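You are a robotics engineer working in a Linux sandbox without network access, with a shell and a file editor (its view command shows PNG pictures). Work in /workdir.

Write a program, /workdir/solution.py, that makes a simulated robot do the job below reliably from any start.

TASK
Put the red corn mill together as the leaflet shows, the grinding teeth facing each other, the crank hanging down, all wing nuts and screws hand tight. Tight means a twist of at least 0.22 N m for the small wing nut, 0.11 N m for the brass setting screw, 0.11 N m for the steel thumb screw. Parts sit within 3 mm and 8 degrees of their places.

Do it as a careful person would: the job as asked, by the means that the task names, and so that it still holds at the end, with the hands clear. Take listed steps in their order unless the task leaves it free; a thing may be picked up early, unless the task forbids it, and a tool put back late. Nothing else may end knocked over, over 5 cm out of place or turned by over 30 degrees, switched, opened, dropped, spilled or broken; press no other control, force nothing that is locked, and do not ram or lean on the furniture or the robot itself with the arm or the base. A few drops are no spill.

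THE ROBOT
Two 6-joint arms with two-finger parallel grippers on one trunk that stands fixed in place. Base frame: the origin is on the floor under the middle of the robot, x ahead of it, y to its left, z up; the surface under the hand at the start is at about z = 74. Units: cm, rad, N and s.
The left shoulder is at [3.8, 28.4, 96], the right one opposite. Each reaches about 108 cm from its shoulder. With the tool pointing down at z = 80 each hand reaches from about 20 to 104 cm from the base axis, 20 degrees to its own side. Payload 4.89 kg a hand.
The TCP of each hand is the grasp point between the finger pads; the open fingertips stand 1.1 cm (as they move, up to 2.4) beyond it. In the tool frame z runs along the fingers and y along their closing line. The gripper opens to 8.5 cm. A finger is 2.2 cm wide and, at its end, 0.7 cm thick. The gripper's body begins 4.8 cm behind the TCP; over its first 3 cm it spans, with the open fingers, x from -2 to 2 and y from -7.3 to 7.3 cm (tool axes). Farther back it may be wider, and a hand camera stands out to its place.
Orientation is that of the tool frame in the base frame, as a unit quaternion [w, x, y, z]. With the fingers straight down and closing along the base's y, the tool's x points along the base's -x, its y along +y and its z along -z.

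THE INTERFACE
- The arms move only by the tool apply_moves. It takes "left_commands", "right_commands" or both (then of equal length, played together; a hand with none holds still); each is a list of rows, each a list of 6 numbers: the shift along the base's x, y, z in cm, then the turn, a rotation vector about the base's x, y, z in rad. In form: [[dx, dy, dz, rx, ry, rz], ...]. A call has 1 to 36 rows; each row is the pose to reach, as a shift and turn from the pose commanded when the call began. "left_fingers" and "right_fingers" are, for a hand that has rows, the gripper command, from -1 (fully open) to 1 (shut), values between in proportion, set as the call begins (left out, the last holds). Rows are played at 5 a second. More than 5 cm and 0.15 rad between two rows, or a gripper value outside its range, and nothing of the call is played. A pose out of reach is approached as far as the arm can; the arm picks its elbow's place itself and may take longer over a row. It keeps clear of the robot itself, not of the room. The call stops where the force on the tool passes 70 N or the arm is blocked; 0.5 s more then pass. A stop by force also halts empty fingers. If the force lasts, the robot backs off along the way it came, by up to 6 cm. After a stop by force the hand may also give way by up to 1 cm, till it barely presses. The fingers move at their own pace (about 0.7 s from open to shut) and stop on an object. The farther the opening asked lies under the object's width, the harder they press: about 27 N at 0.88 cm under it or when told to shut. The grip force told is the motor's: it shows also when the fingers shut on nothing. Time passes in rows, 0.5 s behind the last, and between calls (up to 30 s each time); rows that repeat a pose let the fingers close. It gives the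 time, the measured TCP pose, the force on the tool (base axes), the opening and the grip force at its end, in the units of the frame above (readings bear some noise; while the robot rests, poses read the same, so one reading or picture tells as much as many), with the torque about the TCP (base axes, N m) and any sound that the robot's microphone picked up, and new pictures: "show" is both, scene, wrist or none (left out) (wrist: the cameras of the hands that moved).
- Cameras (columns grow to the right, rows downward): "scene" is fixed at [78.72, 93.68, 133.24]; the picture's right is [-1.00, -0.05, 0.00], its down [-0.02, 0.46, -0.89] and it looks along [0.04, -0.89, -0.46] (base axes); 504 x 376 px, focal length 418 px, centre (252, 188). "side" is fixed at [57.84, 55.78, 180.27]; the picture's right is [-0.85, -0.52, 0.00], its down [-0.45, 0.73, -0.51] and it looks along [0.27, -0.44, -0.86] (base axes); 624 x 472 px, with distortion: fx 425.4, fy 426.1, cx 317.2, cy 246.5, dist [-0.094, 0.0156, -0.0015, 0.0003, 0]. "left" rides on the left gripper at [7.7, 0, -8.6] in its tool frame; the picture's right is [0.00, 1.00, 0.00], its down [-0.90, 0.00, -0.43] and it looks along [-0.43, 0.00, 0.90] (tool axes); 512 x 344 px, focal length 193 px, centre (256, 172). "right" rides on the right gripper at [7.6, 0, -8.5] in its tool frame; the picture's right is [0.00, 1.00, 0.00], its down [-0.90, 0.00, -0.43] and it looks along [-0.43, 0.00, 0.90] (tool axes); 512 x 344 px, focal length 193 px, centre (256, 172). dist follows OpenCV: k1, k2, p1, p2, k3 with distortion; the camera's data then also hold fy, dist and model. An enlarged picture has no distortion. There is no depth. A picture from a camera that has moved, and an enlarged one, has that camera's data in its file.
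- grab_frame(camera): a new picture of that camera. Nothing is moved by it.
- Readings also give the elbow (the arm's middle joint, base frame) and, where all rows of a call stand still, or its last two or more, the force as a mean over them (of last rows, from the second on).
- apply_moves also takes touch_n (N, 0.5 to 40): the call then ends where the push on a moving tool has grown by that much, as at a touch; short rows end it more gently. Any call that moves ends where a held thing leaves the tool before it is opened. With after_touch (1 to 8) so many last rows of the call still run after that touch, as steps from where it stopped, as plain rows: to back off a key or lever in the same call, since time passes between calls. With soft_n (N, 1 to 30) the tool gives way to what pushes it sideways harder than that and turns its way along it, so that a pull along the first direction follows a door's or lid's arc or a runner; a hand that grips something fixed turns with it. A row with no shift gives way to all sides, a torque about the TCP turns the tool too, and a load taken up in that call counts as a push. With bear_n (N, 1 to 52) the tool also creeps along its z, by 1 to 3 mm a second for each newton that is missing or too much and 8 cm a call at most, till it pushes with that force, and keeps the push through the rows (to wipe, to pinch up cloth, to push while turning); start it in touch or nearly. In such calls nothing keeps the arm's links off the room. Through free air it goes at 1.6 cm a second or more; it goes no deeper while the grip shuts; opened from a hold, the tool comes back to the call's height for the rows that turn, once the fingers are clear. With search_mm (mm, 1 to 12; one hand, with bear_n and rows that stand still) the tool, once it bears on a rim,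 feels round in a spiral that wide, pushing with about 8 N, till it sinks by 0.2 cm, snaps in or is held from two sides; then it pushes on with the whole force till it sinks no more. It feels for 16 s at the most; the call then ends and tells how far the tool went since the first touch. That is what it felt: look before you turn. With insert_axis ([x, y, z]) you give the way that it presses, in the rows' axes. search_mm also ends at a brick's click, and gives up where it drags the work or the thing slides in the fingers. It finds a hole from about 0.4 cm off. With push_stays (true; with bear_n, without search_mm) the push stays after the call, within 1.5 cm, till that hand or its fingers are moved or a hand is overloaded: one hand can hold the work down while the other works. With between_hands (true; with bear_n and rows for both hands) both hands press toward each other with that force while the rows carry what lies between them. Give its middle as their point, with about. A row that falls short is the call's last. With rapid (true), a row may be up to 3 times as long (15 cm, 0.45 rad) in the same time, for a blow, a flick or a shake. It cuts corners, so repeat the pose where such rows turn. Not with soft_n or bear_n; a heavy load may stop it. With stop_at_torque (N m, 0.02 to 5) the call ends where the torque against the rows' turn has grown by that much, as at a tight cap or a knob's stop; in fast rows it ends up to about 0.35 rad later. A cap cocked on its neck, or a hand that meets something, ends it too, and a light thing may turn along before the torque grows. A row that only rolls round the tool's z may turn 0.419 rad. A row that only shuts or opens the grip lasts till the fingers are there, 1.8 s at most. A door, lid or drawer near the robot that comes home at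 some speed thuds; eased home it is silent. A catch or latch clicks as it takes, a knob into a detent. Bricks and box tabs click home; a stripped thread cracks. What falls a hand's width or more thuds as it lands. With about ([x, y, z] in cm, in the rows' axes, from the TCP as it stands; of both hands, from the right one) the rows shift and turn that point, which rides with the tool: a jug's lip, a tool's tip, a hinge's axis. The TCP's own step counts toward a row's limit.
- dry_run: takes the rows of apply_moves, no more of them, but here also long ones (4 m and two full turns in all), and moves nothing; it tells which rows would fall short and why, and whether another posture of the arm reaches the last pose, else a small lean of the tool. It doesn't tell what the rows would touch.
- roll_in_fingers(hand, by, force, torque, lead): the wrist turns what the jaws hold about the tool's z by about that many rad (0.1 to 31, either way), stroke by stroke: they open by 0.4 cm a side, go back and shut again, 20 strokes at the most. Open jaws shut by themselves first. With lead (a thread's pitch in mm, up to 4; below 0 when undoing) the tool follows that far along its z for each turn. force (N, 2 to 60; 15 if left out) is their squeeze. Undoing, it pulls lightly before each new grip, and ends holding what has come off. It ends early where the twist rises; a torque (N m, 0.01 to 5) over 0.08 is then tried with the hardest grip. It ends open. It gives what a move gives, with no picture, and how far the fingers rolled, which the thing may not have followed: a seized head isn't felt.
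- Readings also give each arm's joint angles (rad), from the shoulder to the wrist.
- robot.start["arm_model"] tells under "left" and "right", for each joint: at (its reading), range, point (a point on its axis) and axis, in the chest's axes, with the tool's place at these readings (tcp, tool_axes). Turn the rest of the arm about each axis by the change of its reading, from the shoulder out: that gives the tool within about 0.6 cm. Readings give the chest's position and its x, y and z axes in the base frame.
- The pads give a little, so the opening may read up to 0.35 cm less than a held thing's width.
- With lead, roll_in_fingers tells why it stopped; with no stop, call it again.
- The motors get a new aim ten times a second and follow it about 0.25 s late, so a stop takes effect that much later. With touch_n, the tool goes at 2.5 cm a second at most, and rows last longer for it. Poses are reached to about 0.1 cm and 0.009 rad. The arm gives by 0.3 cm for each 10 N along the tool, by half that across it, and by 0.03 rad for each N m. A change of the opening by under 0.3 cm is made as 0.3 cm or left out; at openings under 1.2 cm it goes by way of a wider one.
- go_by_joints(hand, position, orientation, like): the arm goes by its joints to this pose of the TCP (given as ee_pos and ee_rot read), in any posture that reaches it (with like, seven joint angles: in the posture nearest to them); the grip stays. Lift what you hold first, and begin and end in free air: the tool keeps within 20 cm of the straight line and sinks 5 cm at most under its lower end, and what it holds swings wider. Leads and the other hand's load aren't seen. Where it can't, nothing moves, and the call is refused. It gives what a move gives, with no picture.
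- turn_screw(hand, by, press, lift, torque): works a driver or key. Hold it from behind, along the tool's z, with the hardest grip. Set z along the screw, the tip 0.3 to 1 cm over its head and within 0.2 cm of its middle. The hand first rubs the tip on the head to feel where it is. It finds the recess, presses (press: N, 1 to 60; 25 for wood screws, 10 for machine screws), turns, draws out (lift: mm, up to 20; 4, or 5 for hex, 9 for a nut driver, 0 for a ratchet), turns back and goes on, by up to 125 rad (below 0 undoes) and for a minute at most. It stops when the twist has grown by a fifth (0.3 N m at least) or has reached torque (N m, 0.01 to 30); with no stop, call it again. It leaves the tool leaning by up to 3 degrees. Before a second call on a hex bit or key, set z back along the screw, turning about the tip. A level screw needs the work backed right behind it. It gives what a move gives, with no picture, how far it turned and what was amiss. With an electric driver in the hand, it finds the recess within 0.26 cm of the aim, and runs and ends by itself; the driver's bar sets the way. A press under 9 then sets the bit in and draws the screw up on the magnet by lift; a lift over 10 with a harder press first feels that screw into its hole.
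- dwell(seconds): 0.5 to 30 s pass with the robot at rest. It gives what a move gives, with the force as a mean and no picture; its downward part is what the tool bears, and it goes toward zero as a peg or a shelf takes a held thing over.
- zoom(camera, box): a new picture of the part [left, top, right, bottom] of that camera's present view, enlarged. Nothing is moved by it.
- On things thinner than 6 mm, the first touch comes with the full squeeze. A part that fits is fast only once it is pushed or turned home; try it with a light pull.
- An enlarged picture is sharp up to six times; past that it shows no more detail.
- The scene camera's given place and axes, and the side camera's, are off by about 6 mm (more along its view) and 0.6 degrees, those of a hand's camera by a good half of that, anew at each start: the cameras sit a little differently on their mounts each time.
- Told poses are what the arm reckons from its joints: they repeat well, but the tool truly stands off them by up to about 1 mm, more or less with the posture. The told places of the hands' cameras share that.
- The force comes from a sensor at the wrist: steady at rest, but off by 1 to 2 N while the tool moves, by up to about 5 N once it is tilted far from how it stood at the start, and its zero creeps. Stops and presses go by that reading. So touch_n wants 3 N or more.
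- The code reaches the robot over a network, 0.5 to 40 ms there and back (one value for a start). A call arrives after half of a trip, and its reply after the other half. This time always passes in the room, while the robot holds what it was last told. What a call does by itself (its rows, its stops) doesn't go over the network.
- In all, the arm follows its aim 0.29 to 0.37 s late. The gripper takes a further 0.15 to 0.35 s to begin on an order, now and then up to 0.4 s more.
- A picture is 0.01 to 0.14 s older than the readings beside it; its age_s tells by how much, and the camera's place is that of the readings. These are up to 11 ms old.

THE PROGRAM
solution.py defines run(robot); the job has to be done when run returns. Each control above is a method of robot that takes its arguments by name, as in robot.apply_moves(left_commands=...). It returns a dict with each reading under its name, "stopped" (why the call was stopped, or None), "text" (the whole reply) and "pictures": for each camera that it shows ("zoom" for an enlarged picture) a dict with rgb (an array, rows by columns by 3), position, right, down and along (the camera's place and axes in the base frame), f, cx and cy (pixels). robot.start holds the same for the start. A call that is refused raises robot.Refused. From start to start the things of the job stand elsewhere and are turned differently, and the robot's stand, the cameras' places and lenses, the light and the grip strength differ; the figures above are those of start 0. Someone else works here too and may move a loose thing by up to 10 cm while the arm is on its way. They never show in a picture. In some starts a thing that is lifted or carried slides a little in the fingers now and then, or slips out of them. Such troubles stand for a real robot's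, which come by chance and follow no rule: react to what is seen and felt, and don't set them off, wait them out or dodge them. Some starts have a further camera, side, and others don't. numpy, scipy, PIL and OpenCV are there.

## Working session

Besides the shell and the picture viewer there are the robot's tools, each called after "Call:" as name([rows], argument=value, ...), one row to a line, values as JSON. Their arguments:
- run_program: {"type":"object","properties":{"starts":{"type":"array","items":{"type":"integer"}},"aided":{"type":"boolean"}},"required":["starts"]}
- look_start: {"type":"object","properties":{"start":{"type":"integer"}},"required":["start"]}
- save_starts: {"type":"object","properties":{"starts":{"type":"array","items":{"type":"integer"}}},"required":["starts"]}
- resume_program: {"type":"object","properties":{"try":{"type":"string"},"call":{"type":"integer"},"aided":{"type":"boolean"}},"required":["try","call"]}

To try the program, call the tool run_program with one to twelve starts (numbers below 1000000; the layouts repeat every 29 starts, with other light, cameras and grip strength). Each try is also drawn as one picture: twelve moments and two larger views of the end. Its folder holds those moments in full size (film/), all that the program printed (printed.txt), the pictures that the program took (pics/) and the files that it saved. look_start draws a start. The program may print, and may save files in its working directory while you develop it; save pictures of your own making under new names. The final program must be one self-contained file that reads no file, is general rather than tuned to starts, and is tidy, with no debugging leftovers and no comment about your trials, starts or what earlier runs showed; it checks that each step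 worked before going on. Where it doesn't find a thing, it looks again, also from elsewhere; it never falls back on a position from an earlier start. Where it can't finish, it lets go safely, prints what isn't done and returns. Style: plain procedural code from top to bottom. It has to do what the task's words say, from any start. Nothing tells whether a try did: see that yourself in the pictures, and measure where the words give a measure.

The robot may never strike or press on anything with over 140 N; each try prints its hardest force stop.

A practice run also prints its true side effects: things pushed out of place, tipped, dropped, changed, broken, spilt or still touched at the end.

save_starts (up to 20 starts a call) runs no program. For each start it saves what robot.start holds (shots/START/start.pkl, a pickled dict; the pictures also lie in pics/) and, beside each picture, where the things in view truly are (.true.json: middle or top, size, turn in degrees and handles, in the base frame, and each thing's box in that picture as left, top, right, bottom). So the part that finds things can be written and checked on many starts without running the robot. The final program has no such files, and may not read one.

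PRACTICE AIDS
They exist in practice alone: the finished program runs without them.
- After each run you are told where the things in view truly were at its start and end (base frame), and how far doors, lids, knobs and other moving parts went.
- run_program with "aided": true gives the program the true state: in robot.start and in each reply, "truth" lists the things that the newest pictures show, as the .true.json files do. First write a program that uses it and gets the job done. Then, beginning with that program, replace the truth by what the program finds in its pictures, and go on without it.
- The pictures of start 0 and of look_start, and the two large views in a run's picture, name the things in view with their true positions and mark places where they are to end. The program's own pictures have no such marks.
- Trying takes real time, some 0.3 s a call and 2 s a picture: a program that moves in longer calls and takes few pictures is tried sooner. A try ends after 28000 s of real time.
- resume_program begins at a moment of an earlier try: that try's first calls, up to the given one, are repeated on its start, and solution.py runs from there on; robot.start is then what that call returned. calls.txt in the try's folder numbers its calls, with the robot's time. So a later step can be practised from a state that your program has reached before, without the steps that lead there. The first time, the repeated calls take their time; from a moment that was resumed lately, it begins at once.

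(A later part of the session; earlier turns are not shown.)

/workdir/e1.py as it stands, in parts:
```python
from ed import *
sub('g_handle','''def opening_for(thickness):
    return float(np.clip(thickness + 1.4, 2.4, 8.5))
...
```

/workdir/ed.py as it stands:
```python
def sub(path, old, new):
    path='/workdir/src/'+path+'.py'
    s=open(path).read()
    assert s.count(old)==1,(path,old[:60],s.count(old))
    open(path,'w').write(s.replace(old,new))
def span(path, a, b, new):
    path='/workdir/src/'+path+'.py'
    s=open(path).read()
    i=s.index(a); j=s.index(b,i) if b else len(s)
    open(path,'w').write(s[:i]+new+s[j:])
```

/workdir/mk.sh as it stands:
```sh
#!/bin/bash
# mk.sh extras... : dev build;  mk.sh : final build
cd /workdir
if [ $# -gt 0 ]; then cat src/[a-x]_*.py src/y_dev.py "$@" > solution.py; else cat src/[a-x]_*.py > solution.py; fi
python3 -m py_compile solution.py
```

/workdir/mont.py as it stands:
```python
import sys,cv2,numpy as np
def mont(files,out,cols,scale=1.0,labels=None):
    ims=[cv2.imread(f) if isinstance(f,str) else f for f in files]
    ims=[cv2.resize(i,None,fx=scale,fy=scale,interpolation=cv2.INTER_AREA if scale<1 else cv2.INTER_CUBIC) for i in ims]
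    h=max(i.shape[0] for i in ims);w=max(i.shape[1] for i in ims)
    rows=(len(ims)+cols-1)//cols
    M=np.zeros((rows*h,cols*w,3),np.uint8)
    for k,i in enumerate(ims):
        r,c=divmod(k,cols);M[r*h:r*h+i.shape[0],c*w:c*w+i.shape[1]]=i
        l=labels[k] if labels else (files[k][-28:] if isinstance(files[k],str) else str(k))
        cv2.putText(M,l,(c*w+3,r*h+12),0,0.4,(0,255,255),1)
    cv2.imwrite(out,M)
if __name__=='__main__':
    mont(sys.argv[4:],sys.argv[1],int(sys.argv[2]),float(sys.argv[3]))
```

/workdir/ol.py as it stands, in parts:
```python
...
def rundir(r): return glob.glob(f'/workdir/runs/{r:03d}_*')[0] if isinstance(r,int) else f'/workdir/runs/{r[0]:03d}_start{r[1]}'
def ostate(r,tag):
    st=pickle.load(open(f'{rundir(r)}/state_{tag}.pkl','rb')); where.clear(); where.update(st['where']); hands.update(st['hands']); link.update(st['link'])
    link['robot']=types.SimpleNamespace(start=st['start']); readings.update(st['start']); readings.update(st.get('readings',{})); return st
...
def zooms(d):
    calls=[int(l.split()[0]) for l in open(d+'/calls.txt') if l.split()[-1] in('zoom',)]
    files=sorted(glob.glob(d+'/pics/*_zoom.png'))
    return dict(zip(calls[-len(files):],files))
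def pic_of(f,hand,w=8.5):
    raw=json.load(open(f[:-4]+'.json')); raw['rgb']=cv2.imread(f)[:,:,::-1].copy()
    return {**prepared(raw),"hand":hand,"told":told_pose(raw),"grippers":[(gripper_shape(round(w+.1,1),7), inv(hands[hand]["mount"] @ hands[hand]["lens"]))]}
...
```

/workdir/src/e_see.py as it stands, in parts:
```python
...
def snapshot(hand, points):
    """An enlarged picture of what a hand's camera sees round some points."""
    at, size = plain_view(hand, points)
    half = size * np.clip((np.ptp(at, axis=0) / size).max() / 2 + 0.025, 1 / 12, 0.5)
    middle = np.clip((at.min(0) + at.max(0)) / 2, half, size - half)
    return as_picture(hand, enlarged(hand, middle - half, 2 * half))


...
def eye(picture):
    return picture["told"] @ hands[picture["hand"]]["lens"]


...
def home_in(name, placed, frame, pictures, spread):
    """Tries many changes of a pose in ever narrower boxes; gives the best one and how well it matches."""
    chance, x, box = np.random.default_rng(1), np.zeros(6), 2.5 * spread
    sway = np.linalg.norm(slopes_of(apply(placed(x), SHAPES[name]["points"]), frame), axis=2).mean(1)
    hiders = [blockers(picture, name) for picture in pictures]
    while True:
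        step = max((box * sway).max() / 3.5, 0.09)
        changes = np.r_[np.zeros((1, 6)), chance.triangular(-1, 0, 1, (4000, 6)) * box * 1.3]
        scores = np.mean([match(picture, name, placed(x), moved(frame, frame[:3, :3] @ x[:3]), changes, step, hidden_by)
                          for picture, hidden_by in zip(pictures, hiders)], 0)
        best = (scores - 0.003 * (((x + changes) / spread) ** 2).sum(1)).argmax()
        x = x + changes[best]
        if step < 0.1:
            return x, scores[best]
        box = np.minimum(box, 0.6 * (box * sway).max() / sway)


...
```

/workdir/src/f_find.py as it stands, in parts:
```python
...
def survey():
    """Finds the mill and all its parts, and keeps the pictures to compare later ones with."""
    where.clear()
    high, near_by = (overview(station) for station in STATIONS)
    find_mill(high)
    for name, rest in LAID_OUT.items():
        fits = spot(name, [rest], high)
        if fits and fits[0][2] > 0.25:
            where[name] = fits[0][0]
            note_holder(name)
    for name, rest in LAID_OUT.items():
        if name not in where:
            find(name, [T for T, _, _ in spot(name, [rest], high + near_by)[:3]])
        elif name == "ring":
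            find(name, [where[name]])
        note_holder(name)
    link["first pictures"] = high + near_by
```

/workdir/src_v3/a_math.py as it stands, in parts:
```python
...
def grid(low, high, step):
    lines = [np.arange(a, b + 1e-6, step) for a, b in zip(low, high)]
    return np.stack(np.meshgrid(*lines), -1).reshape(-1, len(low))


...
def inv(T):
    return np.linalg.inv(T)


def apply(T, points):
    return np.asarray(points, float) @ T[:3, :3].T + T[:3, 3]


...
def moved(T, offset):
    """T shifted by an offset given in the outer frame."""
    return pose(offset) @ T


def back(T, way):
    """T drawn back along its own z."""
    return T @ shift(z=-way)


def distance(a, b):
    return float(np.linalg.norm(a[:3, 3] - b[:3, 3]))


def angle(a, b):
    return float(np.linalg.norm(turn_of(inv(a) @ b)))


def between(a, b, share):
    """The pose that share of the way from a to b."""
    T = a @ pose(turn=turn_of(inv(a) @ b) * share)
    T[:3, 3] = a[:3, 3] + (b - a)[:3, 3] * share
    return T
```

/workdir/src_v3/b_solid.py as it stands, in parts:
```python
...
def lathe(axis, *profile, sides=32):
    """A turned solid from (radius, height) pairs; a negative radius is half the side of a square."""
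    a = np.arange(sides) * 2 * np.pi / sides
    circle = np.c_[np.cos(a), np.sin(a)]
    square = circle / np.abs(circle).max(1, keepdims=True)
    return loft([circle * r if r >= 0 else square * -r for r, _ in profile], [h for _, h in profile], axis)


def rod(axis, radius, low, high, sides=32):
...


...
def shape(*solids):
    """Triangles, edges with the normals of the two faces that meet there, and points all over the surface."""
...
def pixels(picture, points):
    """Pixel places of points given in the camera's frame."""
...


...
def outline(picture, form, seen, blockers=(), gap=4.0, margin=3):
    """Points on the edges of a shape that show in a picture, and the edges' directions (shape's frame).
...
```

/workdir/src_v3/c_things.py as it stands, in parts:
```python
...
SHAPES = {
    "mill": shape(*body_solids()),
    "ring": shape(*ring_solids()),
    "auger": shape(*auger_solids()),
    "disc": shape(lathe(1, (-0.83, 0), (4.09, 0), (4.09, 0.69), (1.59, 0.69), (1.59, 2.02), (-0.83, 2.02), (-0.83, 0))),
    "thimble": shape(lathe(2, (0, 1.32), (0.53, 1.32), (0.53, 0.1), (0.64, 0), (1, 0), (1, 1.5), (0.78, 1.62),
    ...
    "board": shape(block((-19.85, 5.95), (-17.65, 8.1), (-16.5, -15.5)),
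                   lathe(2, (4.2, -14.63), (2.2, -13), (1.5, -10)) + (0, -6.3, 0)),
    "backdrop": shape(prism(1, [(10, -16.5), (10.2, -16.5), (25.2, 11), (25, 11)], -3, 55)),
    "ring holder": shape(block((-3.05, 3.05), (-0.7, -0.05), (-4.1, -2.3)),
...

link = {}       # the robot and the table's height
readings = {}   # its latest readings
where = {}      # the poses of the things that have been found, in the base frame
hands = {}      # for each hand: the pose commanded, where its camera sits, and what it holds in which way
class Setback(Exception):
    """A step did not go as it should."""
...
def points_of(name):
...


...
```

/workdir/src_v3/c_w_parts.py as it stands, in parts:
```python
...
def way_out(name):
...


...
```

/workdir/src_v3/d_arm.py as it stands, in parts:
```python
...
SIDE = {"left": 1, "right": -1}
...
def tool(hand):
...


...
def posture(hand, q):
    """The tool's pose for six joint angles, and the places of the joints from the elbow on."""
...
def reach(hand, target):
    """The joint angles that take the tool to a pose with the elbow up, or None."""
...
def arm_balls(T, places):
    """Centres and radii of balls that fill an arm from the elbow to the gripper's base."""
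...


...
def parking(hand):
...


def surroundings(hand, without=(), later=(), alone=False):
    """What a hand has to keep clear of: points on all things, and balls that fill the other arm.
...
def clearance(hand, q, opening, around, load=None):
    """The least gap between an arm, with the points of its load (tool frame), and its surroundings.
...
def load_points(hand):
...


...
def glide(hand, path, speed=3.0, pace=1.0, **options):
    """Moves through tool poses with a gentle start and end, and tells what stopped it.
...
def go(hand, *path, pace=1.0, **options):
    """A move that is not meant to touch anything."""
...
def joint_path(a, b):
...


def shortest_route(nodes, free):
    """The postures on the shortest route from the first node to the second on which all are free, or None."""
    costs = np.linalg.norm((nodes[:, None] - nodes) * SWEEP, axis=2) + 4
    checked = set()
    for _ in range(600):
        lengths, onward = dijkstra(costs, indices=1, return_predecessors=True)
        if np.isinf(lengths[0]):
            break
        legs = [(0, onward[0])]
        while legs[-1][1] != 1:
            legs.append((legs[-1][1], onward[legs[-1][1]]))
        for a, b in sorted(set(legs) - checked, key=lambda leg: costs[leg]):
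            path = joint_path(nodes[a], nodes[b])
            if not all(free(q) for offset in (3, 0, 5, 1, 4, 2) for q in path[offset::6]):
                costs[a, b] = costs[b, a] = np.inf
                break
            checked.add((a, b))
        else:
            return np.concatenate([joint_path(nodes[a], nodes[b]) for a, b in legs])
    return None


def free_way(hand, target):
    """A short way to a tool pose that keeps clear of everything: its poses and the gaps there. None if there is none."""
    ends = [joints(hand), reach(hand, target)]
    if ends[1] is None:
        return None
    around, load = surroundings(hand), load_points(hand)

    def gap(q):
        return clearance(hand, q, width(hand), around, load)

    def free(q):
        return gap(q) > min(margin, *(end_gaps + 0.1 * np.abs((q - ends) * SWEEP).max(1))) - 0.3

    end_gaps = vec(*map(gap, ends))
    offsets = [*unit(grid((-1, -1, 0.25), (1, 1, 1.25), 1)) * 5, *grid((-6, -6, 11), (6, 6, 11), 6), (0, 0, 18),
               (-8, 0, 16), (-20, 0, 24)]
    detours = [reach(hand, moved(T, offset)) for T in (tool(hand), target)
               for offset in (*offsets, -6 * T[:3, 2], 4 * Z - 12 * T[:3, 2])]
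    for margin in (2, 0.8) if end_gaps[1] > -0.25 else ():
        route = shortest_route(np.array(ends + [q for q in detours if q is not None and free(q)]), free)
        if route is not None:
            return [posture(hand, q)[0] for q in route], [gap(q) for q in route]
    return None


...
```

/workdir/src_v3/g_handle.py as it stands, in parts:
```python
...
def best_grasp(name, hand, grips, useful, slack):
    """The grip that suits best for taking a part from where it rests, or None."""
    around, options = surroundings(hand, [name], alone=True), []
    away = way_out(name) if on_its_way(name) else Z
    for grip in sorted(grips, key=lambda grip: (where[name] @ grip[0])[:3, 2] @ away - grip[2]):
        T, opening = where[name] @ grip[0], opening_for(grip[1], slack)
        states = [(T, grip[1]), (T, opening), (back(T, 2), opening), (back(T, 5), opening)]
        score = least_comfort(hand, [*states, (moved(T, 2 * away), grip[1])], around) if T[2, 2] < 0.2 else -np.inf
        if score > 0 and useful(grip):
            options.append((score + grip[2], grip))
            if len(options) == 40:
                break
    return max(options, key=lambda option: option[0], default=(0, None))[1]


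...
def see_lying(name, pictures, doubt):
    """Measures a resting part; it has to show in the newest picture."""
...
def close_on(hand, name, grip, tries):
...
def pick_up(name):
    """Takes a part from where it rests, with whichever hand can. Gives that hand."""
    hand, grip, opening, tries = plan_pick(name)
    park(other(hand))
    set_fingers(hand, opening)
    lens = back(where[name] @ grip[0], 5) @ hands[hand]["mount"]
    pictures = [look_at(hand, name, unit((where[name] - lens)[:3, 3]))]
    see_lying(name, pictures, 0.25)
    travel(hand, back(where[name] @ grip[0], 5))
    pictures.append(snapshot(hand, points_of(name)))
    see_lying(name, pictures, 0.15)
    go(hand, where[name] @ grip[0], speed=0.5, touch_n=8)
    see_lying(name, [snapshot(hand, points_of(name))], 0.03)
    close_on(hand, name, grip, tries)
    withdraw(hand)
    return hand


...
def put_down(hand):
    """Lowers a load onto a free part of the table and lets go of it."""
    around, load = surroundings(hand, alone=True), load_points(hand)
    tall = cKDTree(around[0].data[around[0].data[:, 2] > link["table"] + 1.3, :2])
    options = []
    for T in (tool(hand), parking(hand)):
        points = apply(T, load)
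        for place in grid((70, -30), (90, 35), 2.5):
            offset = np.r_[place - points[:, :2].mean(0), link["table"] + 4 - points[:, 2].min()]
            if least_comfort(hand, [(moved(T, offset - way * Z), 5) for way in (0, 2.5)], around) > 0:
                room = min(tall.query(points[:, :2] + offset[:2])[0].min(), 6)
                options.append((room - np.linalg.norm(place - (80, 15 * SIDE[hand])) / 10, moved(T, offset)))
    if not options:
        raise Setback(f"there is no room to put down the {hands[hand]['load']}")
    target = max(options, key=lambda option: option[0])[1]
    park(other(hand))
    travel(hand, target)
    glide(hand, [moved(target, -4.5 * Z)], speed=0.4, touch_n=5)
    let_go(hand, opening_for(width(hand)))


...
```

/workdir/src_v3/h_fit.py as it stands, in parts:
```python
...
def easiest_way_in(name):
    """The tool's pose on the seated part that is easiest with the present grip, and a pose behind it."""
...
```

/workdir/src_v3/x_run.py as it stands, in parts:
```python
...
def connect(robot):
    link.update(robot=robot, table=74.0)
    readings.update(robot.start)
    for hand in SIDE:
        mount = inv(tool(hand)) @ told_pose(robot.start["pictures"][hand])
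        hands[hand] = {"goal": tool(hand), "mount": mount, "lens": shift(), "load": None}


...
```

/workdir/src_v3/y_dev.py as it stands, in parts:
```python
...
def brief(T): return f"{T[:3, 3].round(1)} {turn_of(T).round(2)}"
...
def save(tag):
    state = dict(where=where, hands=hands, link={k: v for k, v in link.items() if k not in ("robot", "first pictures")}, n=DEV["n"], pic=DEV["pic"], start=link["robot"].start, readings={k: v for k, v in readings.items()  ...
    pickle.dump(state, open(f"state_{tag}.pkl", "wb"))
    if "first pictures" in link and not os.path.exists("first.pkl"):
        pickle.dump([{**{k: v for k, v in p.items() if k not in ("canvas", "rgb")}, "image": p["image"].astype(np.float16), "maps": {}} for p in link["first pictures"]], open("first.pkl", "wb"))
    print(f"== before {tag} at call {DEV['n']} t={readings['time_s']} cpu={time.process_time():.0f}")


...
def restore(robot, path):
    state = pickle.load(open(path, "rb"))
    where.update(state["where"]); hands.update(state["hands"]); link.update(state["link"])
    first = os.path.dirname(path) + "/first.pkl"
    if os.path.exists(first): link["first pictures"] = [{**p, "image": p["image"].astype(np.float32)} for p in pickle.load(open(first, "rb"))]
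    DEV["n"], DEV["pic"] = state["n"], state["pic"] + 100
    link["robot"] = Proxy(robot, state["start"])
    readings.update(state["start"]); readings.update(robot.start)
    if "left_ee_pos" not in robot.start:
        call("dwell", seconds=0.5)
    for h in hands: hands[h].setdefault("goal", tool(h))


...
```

View /workdir/v/m.png

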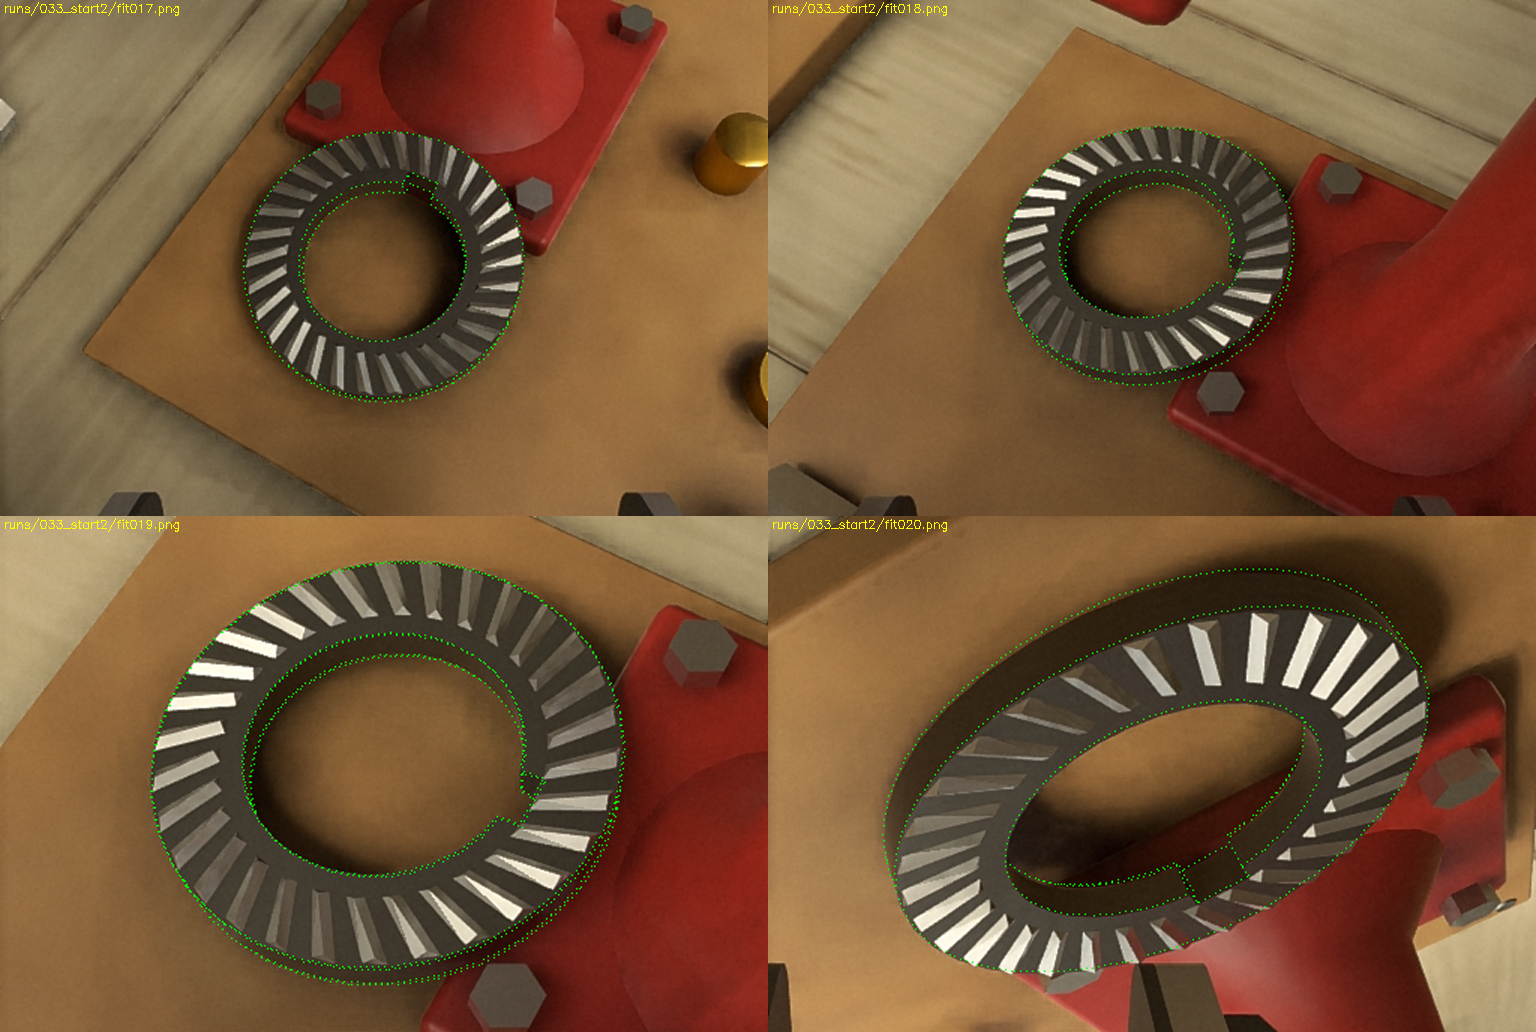

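```bash
cd /workdir; cat > t2.py <<'E'
exec(open('/workdir/ol.py').read())
ostate((33,15),'trouble528'); hand='left'; name='thimble'
around,load=surroundings(hand),load_points(hand)
poses=easiest_way_in(name); target=moved(poses[0],way_out(name)*2.7); q=reach(hand,target)
print(brief(target), target[:3,2])
_sr=shortest_route
def shortest_route(nodes,free):
    print(len(nodes))
    for k,n in enumerate(nodes):
        T=posture(hand,n)[0]
        print(k,T[:3,3].round(0),n.round(1),[sum(not free(q) for q in joint_path(nodes[e],n)) for e in (0,1)])
    return _sr(nodes,free)
free_way(hand,target)
for n in where: print(n, points_of(n).min(0).round(0), points_of(n).max(0).round(0))
E
python3 t2.py | cut -c1-120 | head -130
```

```text
[85.2  8.  90.7] [ 1.62  0.75 -0.07] [ 0.367 -0.906 -0.211]
52
0 [69. -1. 82.] [ 0.5  1.   1.   1.7  1.9 -1. ] [0, 27]
1 [85.  8. 91.] [-0.   1.1  1.3  3.4  0.4 -1.6] [27, 0]
2 [65. -4. 83.] [ 0.6  0.9  1.   1.7  1.9 -0.9] [0, 29]
3 [66. -4. 85.] [ 0.6  0.9  1.   1.6  1.9 -0.9] [0, 26]
4 [69. -6. 83.] [ 0.6  1.   0.8  1.6  1.9 -0.9] [0, 30]
5 [69. -4. 86.] [ 0.6  1.   0.8  1.6  1.9 -0.9] [0, 26]
6 [72. -4. 83.] [ 0.6  1.1  0.7  1.5  1.9 -1. ] [0, 29]
7 [71. -4. 85.] [ 0.5  1.   0.7  1.5  1.9 -1. ] [0, 28]
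8 [64. -1. 83.] [ 0.6  0.9  1.1  1.8  1.9 -0.9] [0, 27]
9 [66. -1. 86.] [ 0.6  0.9  1.1  1.7  1.9 -1. ] [0, 26]
10 [69. -1. 87.] [ 0.5  0.9  0.9  1.6  1.9 -1. ] [0, 28]
11 [69. -1. 87.] [ 0.5  0.9  0.9  1.6  1.9 -1. ] [0, 28]
12 [65.  3. 83.] [ 0.5  0.8  1.2  1.8  1.9 -1. ] [0, 27]
13 [66.  2. 85.] [ 0.5  0.8  1.1  1.7  1.9 -1. ] [0, 27]
14 [69.  2. 86.] [ 0.5  0.9  1.   1.7  2.  -1. ] [0, 27]
15 [63. -7. 93.] [ 0.6  0.9  0.9  1.5  1.9 -0.9] [0, 25]
16 [69. -7. 93.] [ 0.6  1.   0.6  1.3  1.9 -0.9] [0, 29]
17 [63. -1. 93.] [ 0.6  0.8  1.1  1.6  1.9 -0.9] [0, 24]
18 [69. -1. 93.] [ 0.5  0.9  0.8  1.5  1.9 -1. ] [0, 27]
19 [75. -1. 93.] [ 0.5  1.1  0.5  1.4  2.  -1. ] [7, 34]
20 [63.  5. 93.] [ 0.5  0.7  1.3  1.7  2.  -1. ] [0, 21]
21 [69.  5. 93.] [ 0.5  0.8  1.1  1.6  2.  -1.1] [0, 25]
22 [75.  5. 93.] [ 0.4  0.9  0.8  1.5  2.  -1.1] [4, 31]
23 [ 69.  -1. 100.] [ 0.5  0.9  0.7  1.3  1.9 -1. ] [0, 29]
24 [61. -1. 98.] [ 0.6  0.7  1.1  1.5  1.9 -0.9] [0, 22]
25 [ 49.  -1. 106.] [ 0.7  0.4  1.2  1.4  1.9 -0.8] [0, 18]
26 [69. -3. 87.] [ 0.6  1.   0.8  1.6  1.9 -1. ] [0, 26]
27 [69. -6. 97.] [ 0.6  1.   0.5  1.3  1.9 -0.9] [0, 30]
28 [82.  8. 95.] [-0.   1.   1.4  3.4  0.4 -1.6] [27, 1]
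29 [85.  8. 96.] [-0.   1.   1.3  3.3  0.4 -1.6] [26, 0]
30 [85.  8. 96.] [-0.   1.   1.3  3.3  0.4 -1.6] [26, 0]
31 [88.  8. 95.] [-0.   1.1  1.2  3.3  0.4 -1.6] [27, 0]
32 [82. 11. 92.] [-0.1  1.   1.5  3.4  0.4 -1.7] [25, 0]
33 [83. 11. 94.] [-0.1  1.   1.4  3.4  0.4 -1.6] [27, 0]
34 [85. 13. 92.] [-0.1  1.   1.3  3.3  0.4 -1.7] [25, 0]
35 [85. 11. 95.] [-0.1  1.   1.3  3.3  0.4 -1.7] [27, 0]
36 [89. 11. 92.] [-0.1  1.1  1.2  3.3  0.4 -1.7] [29, 0]
37 [88. 11. 94.] [-0.1  1.1  1.2  3.3  0.4 -1.6] [28, 0]
38 [ 79.   2. 102.] [ 0.1  0.9  1.5  3.4  0.5 -1.5] [23, 6]
39 [ 85.   2. 102.] [ 0.1  1.   1.2  3.3  0.5 -1.5] [23, 4]
40 [ 91.   2. 102.] [ 0.1  1.1  0.9  3.1  0.5 -1.5] [20, 6]
41 [ 79.   8. 102.] [-0.   0.8  1.5  3.4  0.4 -1.6] [23, 1]
42 [ 85.   8. 102.] [-0.   0.9  1.3  3.2  0.4 -1.6] [24, 0]
43 [ 91.   8. 102.] [-0.   1.   1.   3.1  0.4 -1.6] [22, 0]
44 [ 79.  14. 102.] [-0.1  0.8  1.6  3.2  0.3 -1.7] [25, 0]
45 [ 85.  14. 102.] [-0.1  0.9  1.4  3.2  0.3 -1.7] [25, 0]
46 [ 91.  14. 102.] [-0.1  1.   1.1  3.   0.4 -1.7] [25, 0]
47 [ 85.   8. 109.] [-0.   0.8  1.3  3.1  0.4 -1.6] [20, 0]
48 [ 77.   8. 107.] [-0.   0.7  1.6  3.3  0.4 -1.6] [20, 0]
49 [ 65.   8. 115.] [-0.   0.3  1.9  3.3  0.4 -1.6] [11, 0]
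50 [83. 13. 92.] [-0.1  1.   1.4  3.4  0.4 -1.7] [22, 0]
51 [81. 19. 97.] [-0.2  0.8  1.6  3.2  0.3 -1.9] [21, 0]
58
0 [69. -1. 82.] [ 0.5  1.   1.   1.7  1.9 -1. ] [0, 25]
1 [85.  8. 91.] [-0.   1.1  1.3  3.4  0.4 -1.6] [25, 0]
2 [65. -4. 83.] [ 0.6  0.9  1.   1.7  1.9 -0.9] [0, 28]
3 [66. -4. 85.] [ 0.6  0.9  1.   1.6  1.9 -0.9] [0, 23]
4 [69. -6. 83.] [ 0.6  1.   0.8  1.6  1.9 -0.9] [0, 25]
5 [69. -4. 86.] [ 0.6  1.   0.8  1.6  1.9 -0.9] [0, 25]
6 [72. -4. 83.] [ 0.6  1.1  0.7  1.5  1.9 -1. ] [0, 26]
7 [71. -4. 85.] [ 0.5  1.   0.7  1.5  1.9 -1. ] [0, 26]
8 [64. -1. 83.] [ 0.6  0.9  1.1  1.8  1.9 -0.9] [0, 24]
9 [66. -1. 86.] [ 0.6  0.9  1.1  1.7  1.9 -1. ] [0, 24]
10 [69. -1. 87.] [ 0.5  0.9  0.9  1.6  1.9 -1. ] [0, 26]
11 [69. -1. 87.] [ 0.5  0.9  0.9  1.6  1.9 -1. ] [0, 26]
12 [74. -1. 83.] [ 0.5  1.1  0.8  1.6  2.  -1. ] [0, 26]
13 [72. -1. 86.] [ 0.5  1.   0.8  1.6  1.9 -1. ] [0, 29]
14 [65.  3. 83.] [ 0.5  0.8  1.2  1.8  1.9 -1. ] [0, 24]
15 [66.  2. 85.] [ 0.5  0.8  1.1  1.7  1.9 -1. ] [0, 24]
16 [69.  2. 86.] [ 0.5  0.9  1.   1.7  2.  -1. ] [0, 25]
17 [71.  2. 85.] [ 0.5  0.9  0.9  1.7  2.  -1. ] [0, 28]
18 [63. -7. 93.] [ 0.6  0.9  0.9  1.5  1.9 -0.9] [0, 24]
19 [69. -7. 93.] [ 0.6  1.   0.6  1.3  1.9 -0.9] [0, 28]
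20 [63. -1. 93.] [ 0.6  0.8  1.1  1.6  1.9 -0.9] [0, 22]
21 [69. -1. 93.] [ 0.5  0.9  0.8  1.5  1.9 -1. ] [0, 26]
22 [75. -1. 93.] [ 0.5  1.1  0.5  1.4  2.  -1. ] [0, 32]
23 [63.  5. 93.] [ 0.5  0.7  1.3  1.7  2.  -1. ] [0, 20]
24 [69.  5. 93.] [ 0.5  0.8  1.1  1.6  2.  -1.1] [0, 24]
25 [75.  5. 93.] [ 0.4  0.9  0.8  1.5  2.  -1.1] [0, 29]
26 [ 69.  -1. 100.] [ 0.5  0.9  0.7  1.3  1.9 -1. ] [0, 27]
27 [61. -1. 98.] [ 0.6  0.7  1.1  1.5  1.9 -0.9] [0, 20]
28 [ 49.  -1. 106.] [ 0.7  0.4  1.2  1.4  1.9 -0.8] [0, 16]
29 [69. -3. 87.] [ 0.6  1.   0.8  1.6  1.9 -1. ] [0, 25]
30 [69. -6. 97.] [ 0.6  1.   0.5  1.3  1.9 -0.9] [0, 29]
31 [83.  5. 94.] [ 0.   1.   1.4  3.4  0.5 -1.5] [24, 0]
32 [85.  5. 95.] [ 0.   1.   1.3  3.4  0.5 -1.5] [23, 2]
33 [88.  5. 94.] [ 0.   1.1  1.1  3.3  0.5 -1.6] [23, 2]
34 [82.  8. 95.] [-0.   1.   1.4  3.4  0.4 -1.6] [24, 0]
35 [85.  8. 96.] [-0.   1.   1.3  3.3  0.4 -1.6] [24, 0]
36 [85.  8. 96.] [-0.   1.   1.3  3.3  0.4 -1.6] [24, 0]
37 [88.  8. 95.] [-0.   1.1  1.2  3.3  0.4 -1.6] [24, 0]
38 [82. 11. 92.] [-0.1  1.   1.5  3.4  0.4 -1.7] [19, 0]
39 [83. 11. 94.] [-0.1  1.   1.4  3.4  0.4 -1.6] [24, 0]
40 [85. 13. 92.] [-0.1  1.   1.3  3.3  0.4 -1.7] [19, 0]
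41 [85. 11. 95.] [-0.1  1.   1.3  3.3  0.4 -1.7] [23, 0]
42 [89. 11. 92.] [-0.1  1.1  1.2  3.3  0.4 -1.7] [27, 0]
43 [88. 11. 94.] [-0.1  1.1  1.2  3.3  0.4 -1.6] [26, 0]
44 [ 79.   2. 102.] [ 0.1  0.9  1.5  3.4  0.5 -1.5] [20, 0]
45 [ 85.   2. 102.] [ 0.1  1.   1.2  3.3  0.5 -1.5] [19, 1]
46 [ 91.   2. 102.] [ 0.1  1.1  0.9  3.1  0.5 -1.5] [16, 0]
47 [ 79.   8. 102.] [-0.   0.8  1.5  3.4  0.4 -1.6] [20, 0]
48 [ 85.   8. 102.] [-0.   0.9  1.3  3.2  0.4 -1.6] [22, 0]
49 [ 91.   8. 102.] [-0.   1.   1.   3.1  0.4 -1.6] [20, 0]
50 [ 79.  14. 102.] [-0.1  0.8  1.6  3.2  0.3 -1.7] [21, 0]
51 [ 85.  14. 102.] [-0.1  0.9  1.4  3.2  0.3 -1.7] [22, 0]
52 [ 91.  14. 102.] [-0.1  1.   1.1  3.   0.4 -1.7] [23, 0]
53 [ 85.   8. 109.] [-0.   0.8  1.3  3.1  0.4 -1.6] [18, 0]
54 [ 77.   8. 107.] [-0.   0.7  1.6  3.3  0.4 -1.6] [17, 0]
55 [ 65.   8. 115.] [-0.   0.3  1.9  3.3  0.4 -1.6] [1, 0]
56 [83. 13. 92.] [-0.1  1.   1.4  3.4  0.4 -1.7] [19, 0]
57 [81. 19. 97.] [-0.2  0.8  1.6  3.2  0.3 -1.9] [17, 0]
mill [ 79. -13.  75.] [92.  6. 96.]
board [ 66. -17.  74.] [92.  8. 80.]
backdrop [96. -3. 74.] [111.  55. 101.]
hopper [ 65. -54.  74.] [ 78. -41.  85.]
cover [ 84. -45.  74.] [ 97. -32.  78.]
crank [ 61. -35.  74.] [ 77. -26.  77.]
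auger holder [67. 25. 75.] [73. 34. 77.]
ring holder [77. 34. 75.] [84. 36. 77.]
disc holder [66. 16. 74.] [95. 39. 77.]
guard [66.  3. 75.] [75.  7. 80.]
guard holder [70.  3. 75.] [71.  4. 78.]
yoke [77. 20. 75.] [91. 21. 77.]
collar [70. -7. 75.] [73. -4. 76.]
thimble [68. -1. 79.] [70.  1. 81.]
thumb screw [ 70. -16.  75.] [ 71. -13.  79.]
thumb screw holder [ 70. -16.  75.] [ 72. -13.  77.]
setting screw [91. 22. 75.] [92. 26. 79.]
```

```bash
cd /workdir; python3 - <<'E'
from ed import *
sub('d_arm','''    detours = [reach(hand, moved(T, offset)) for T in (tool(hand), target)
               for offset in (*offsets, -6 * T[:3, 2], 4 * Z - 12 * T[:3, 2])]
''','''    detours = [reach(hand, moved(T, offset)) for T in (tool(hand), target)
               for offset in (*offsets, -6 * T[:3, 2], 4 * Z - 12 * T[:3, 2])]
    detours += [reach(hand, moved(parking(hand), (x, y * SIDE[hand], 0))) for x, y in grid((0, -15), (15, 0), 15)]
    detours += [reach(hand, moved(between(tool(hand), target, 0.5), offset))
                for offset in ((0, 0, 10), (-10, 0, 20), (-20, 10 * SIDE[hand], 25))]
''')
E
cat > t2.py <<'E'
exec(open('/workdir/ol.py').read())
ostate((33,15),'trouble528'); hand='left'; name='thimble'
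around,load=surroundings(hand),load_points(hand)
poses=easiest_way_in(name); target=moved(poses[0],way_out(name)*2.7); q=reach(hand,target)
t0=time.time(); w=free_way(hand,target); print(time.time()-t0)
for T,g in list(zip(*w))[::6]: print(T[:3,3].round(0), T[:3,2].round(1), round(g,1))
# what blocks the direct way between the two high nodes
a=reach(hand,moved(tool(hand),(-20,0,24))); b=reach(hand,moved(target,(-20,0,24)))
for q in joint_path(a,b)[::6]:
    T,pl=posture(hand,q); c,r=arm_balls(T,pl)
    print(T[:3,3].round(0), round(clearance(hand,q,2,around,load),1), (np.linalg.norm(c[:,None]-around[1],axis=2)-r[:,None]-around[2]).min().round(1), (around[0].query(c)[0]-r).min().round(1))
E
python3 t2.py | cut -c1-120 | head -60
cat > t3.py <<'E'
exec(open('/workdir/ol.py').read())
ostate((33,2),'trouble176'); d=rundir((33,2)); zs=zooms(d); ks=[k for k in zs if 163<k<=176]; print(ks)
B=shape(*[rod(2,0.68,-14.63,-14.1,sides=12)+(x,-6.3+y,0) for x in(-3.65,3.65) for y in(-3.8,3.8)])
out=[]
for k in ks:
    p=pic_of(zs[k],'left'); im=p['rgb'][:,:,::-1].copy(); seen=inv(eye(p))@where['mill']
    for F in (B,SHAPES['mill']):
        for u in pixels(p,apply(seen,outline(p,F,seen,gap=2)[0]))+.5: im[int(u[1]),int(u[0])]=(0,255,0)
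    cv2.imwrite(f'b{k}.png',im); out.append(f'/workdir/v/o/b{k}.png')
os.system('cd /workdir; python3 mont.py v/m.png 2 1.2 '+' '.join(out[:4]))
E
python3 t3.py
```

```text
5.398261070251465
[68. -1. 83.] [ 0.   0.4 -0.9] 3.0
[65. -1. 90.] [ 0.   0.4 -0.9] 4
[66. -1. 92.] [ 0.   0.3 -1. ] 4
[71.  0. 92.] [ 0.2 -0.  -1. ] 4
[76.  3. 95.] [ 0.3 -0.3 -0.9] 2.2
[81.  3. 99.] [ 0.4 -0.5 -0.7] 2.8
[ 85.   4. 104.] [ 0.5 -0.8 -0.5] 4
[ 85.   8. 109.] [ 0.4 -0.9 -0.2] 4
[ 86.   8. 100.] [ 0.4 -0.9 -0.2] 4
[85.  8. 92.] [ 0.4 -0.9 -0.2] 1.2
[ 50.  -1. 105.] 4 8.8 35.0
[ 54.  -3. 102.] 4 13.3 29.9
[ 59.  -3. 101.] 4 18.5 26.2
[ 64.  -3. 103.] 4 22.8 24.3
[ 67.  -1. 106.] 4 27.5 24.3
[ 68.   3. 110.] 4 32.1 26.4
[ 66.   7. 114.] 4 36.5 29.9
[166, 170, 173, 175]
```

View /workdir/v/m.png

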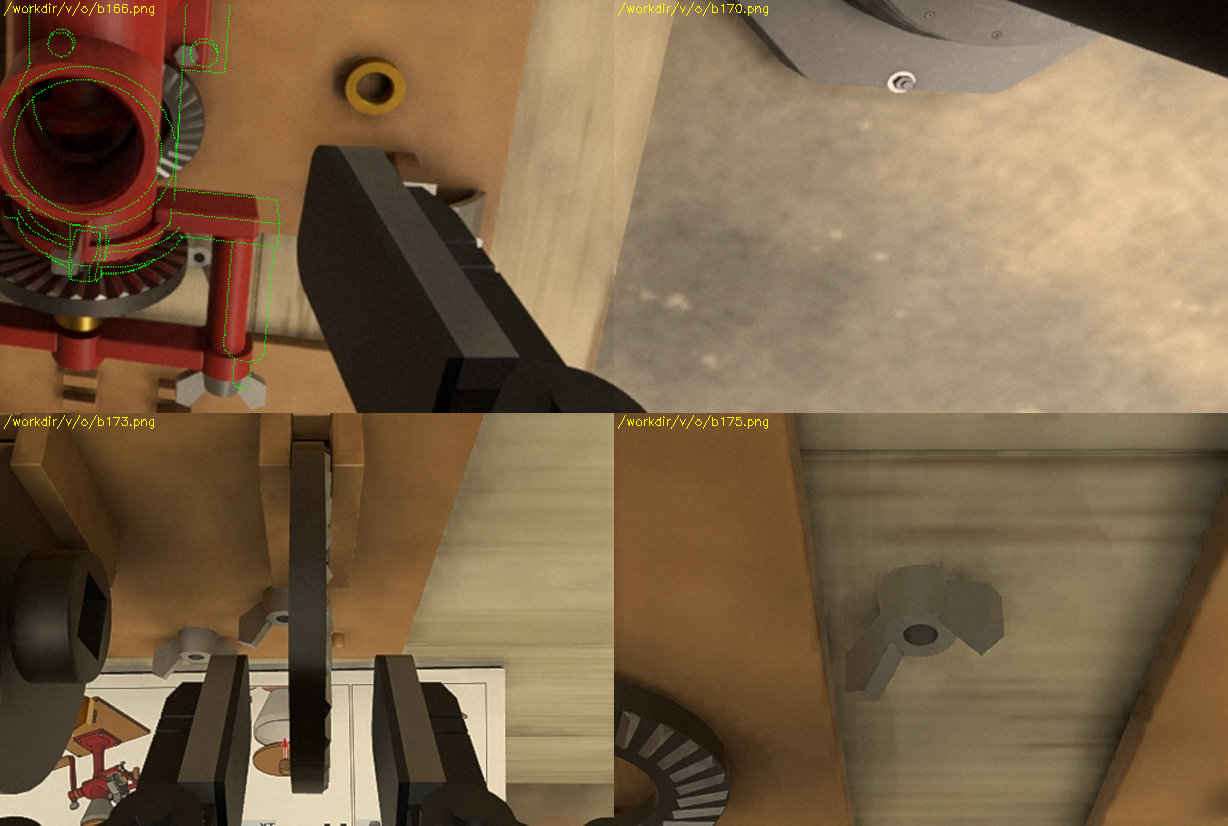

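```bash
cd /workdir; python3 - <<'E'
from ed import *
sub('d_arm','''    for _ in range(600):
        lengths, onward = dijkstra(costs, indices=1, return_predecessors=True)
        if np.isinf(lengths[0]):
            break
''','''    while True:
        lengths, onward = dijkstra(costs, indices=1, return_predecessors=True)
        if np.isinf(lengths[0]):
            return None
''')
sub('d_arm','''            return np.concatenate([joint_path(nodes[a], nodes[b]) for a, b in legs])
    return None
''','''            return np.concatenate([joint_path(nodes[a], nodes[b]) for a, b in legs])
''')
sub('c_things','''                   lathe(2, (4.2, -14.63), (2.2, -13), (1.5, -10)) + (0, -6.3, 0)),
''','''                   lathe(2, (4.2, -14.63), (2.2, -13), (1.5, -10)) + (0, -6.3, 0),
                   *[rod(2, 0.7, -14.6, -14.05, sides=8) + (x, y, 0) for x in (-3.8, 3.8) for y in (-10.2, -2.4)]),
''')
sub('g_handle','''        if score > 0 and useful(grip):
            options.append((score + grip[2], grip))
''','''        if score > 0 and sum(distance(T, U) < 1.2 and angle(T, U) < 0.3 for U in link["tried"]) < 2 and useful(grip):
            options.append((score + grip[2], grip))
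''')
sub('g_handle','''    go(hand, where[name] @ grip[0], speed=0.5, touch_n=8)
    see_lying(name, [snapshot(hand, points_of(name))], 0.03)
    close_on(hand, name, grip, tries)
''','''    link["tried"].append(where[name] @ grip[0])
    glide(hand, link["tried"][-1:], speed=0.5, touch_n=8)
    short = (inv(hands[hand]["goal"]) @ link["tried"][-1])[2, 3]
    if distance(tool(hand), link["tried"][-1]) > 0.5:
        raise Setback(f"the {hand} hand meets something on its way to the {name}")
    see_lying(name, [snapshot(hand, points_of(name))], 0.03)
    close_on(hand, name, (back(grip[0], short), grip[1]), tries)
''')
sub('g_handle','''    """The grip that suits best for taking a part from where it rests, or None."""''','''    """The grip that suits best for taking a part from where it rests, or None. None is tried more than twice."""''')
sub('g_handle','''    tall = cKDTree(around[0].data[around[0].data[:, 2] > link["table"] + 1.3, :2])
''','''    heights = around[0].data[:, 2] - link["table"]
    uneven = cKDTree(around[0].data[(heights > 1.3) | (np.abs(heights - 0.5) < 0.3), :2])
''')
sub('g_handle','tall.query','uneven.query')
sub('x_run','link.update(robot=robot, table=74.0)','link.update(robot=robot, table=74.0, tried=[])')
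sub('c_things',"link = {}       # the robot and the table's height","link = {}       # the robot, the table's height, the first pictures, and the tool poses of the grips tried so far")
sub('y_dev','''link.update(state["link"])''','''link.update({"tried": [], **state["link"]})''')
sub('y_dev','''cpu={time.process_time():.0f}")''','''cpu={time.process_time():.0f} rss={__import__('resource').getrusage(0).ru_maxrss // 1024}")''')
E
sed -i "s/link.update(st\['link'\])/link.update({'tried':[],**st['link']})/" ol.py
sed -i 's/    link\["first pictures"\] = high + near_by/    link["first pictures"] = [{**picture, "maps": {}} for picture in high + near_by]/' src/f_find.py; tail -3 src/f_find.py
cat > t2.py <<'E'
exec(open('/workdir/ol.py').read())
ostate((33,15),'trouble528'); hand='left'; name='thimble'
def park(h): pass
def travel(h,T): print('put at',apply(T,load_points(h)).mean(0), T[:3,2]); raise SystemExit
put_down(hand)
E
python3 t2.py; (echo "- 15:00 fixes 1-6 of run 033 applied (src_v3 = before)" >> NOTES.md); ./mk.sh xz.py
```

```text
            find(name, [where[name]])
        note_holder(name)
    link["first pictures"] = [{**picture, "maps": {}} for picture in high + near_by]
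put at [72.5   20.    79.083] [ 0.  0. -1.]
```

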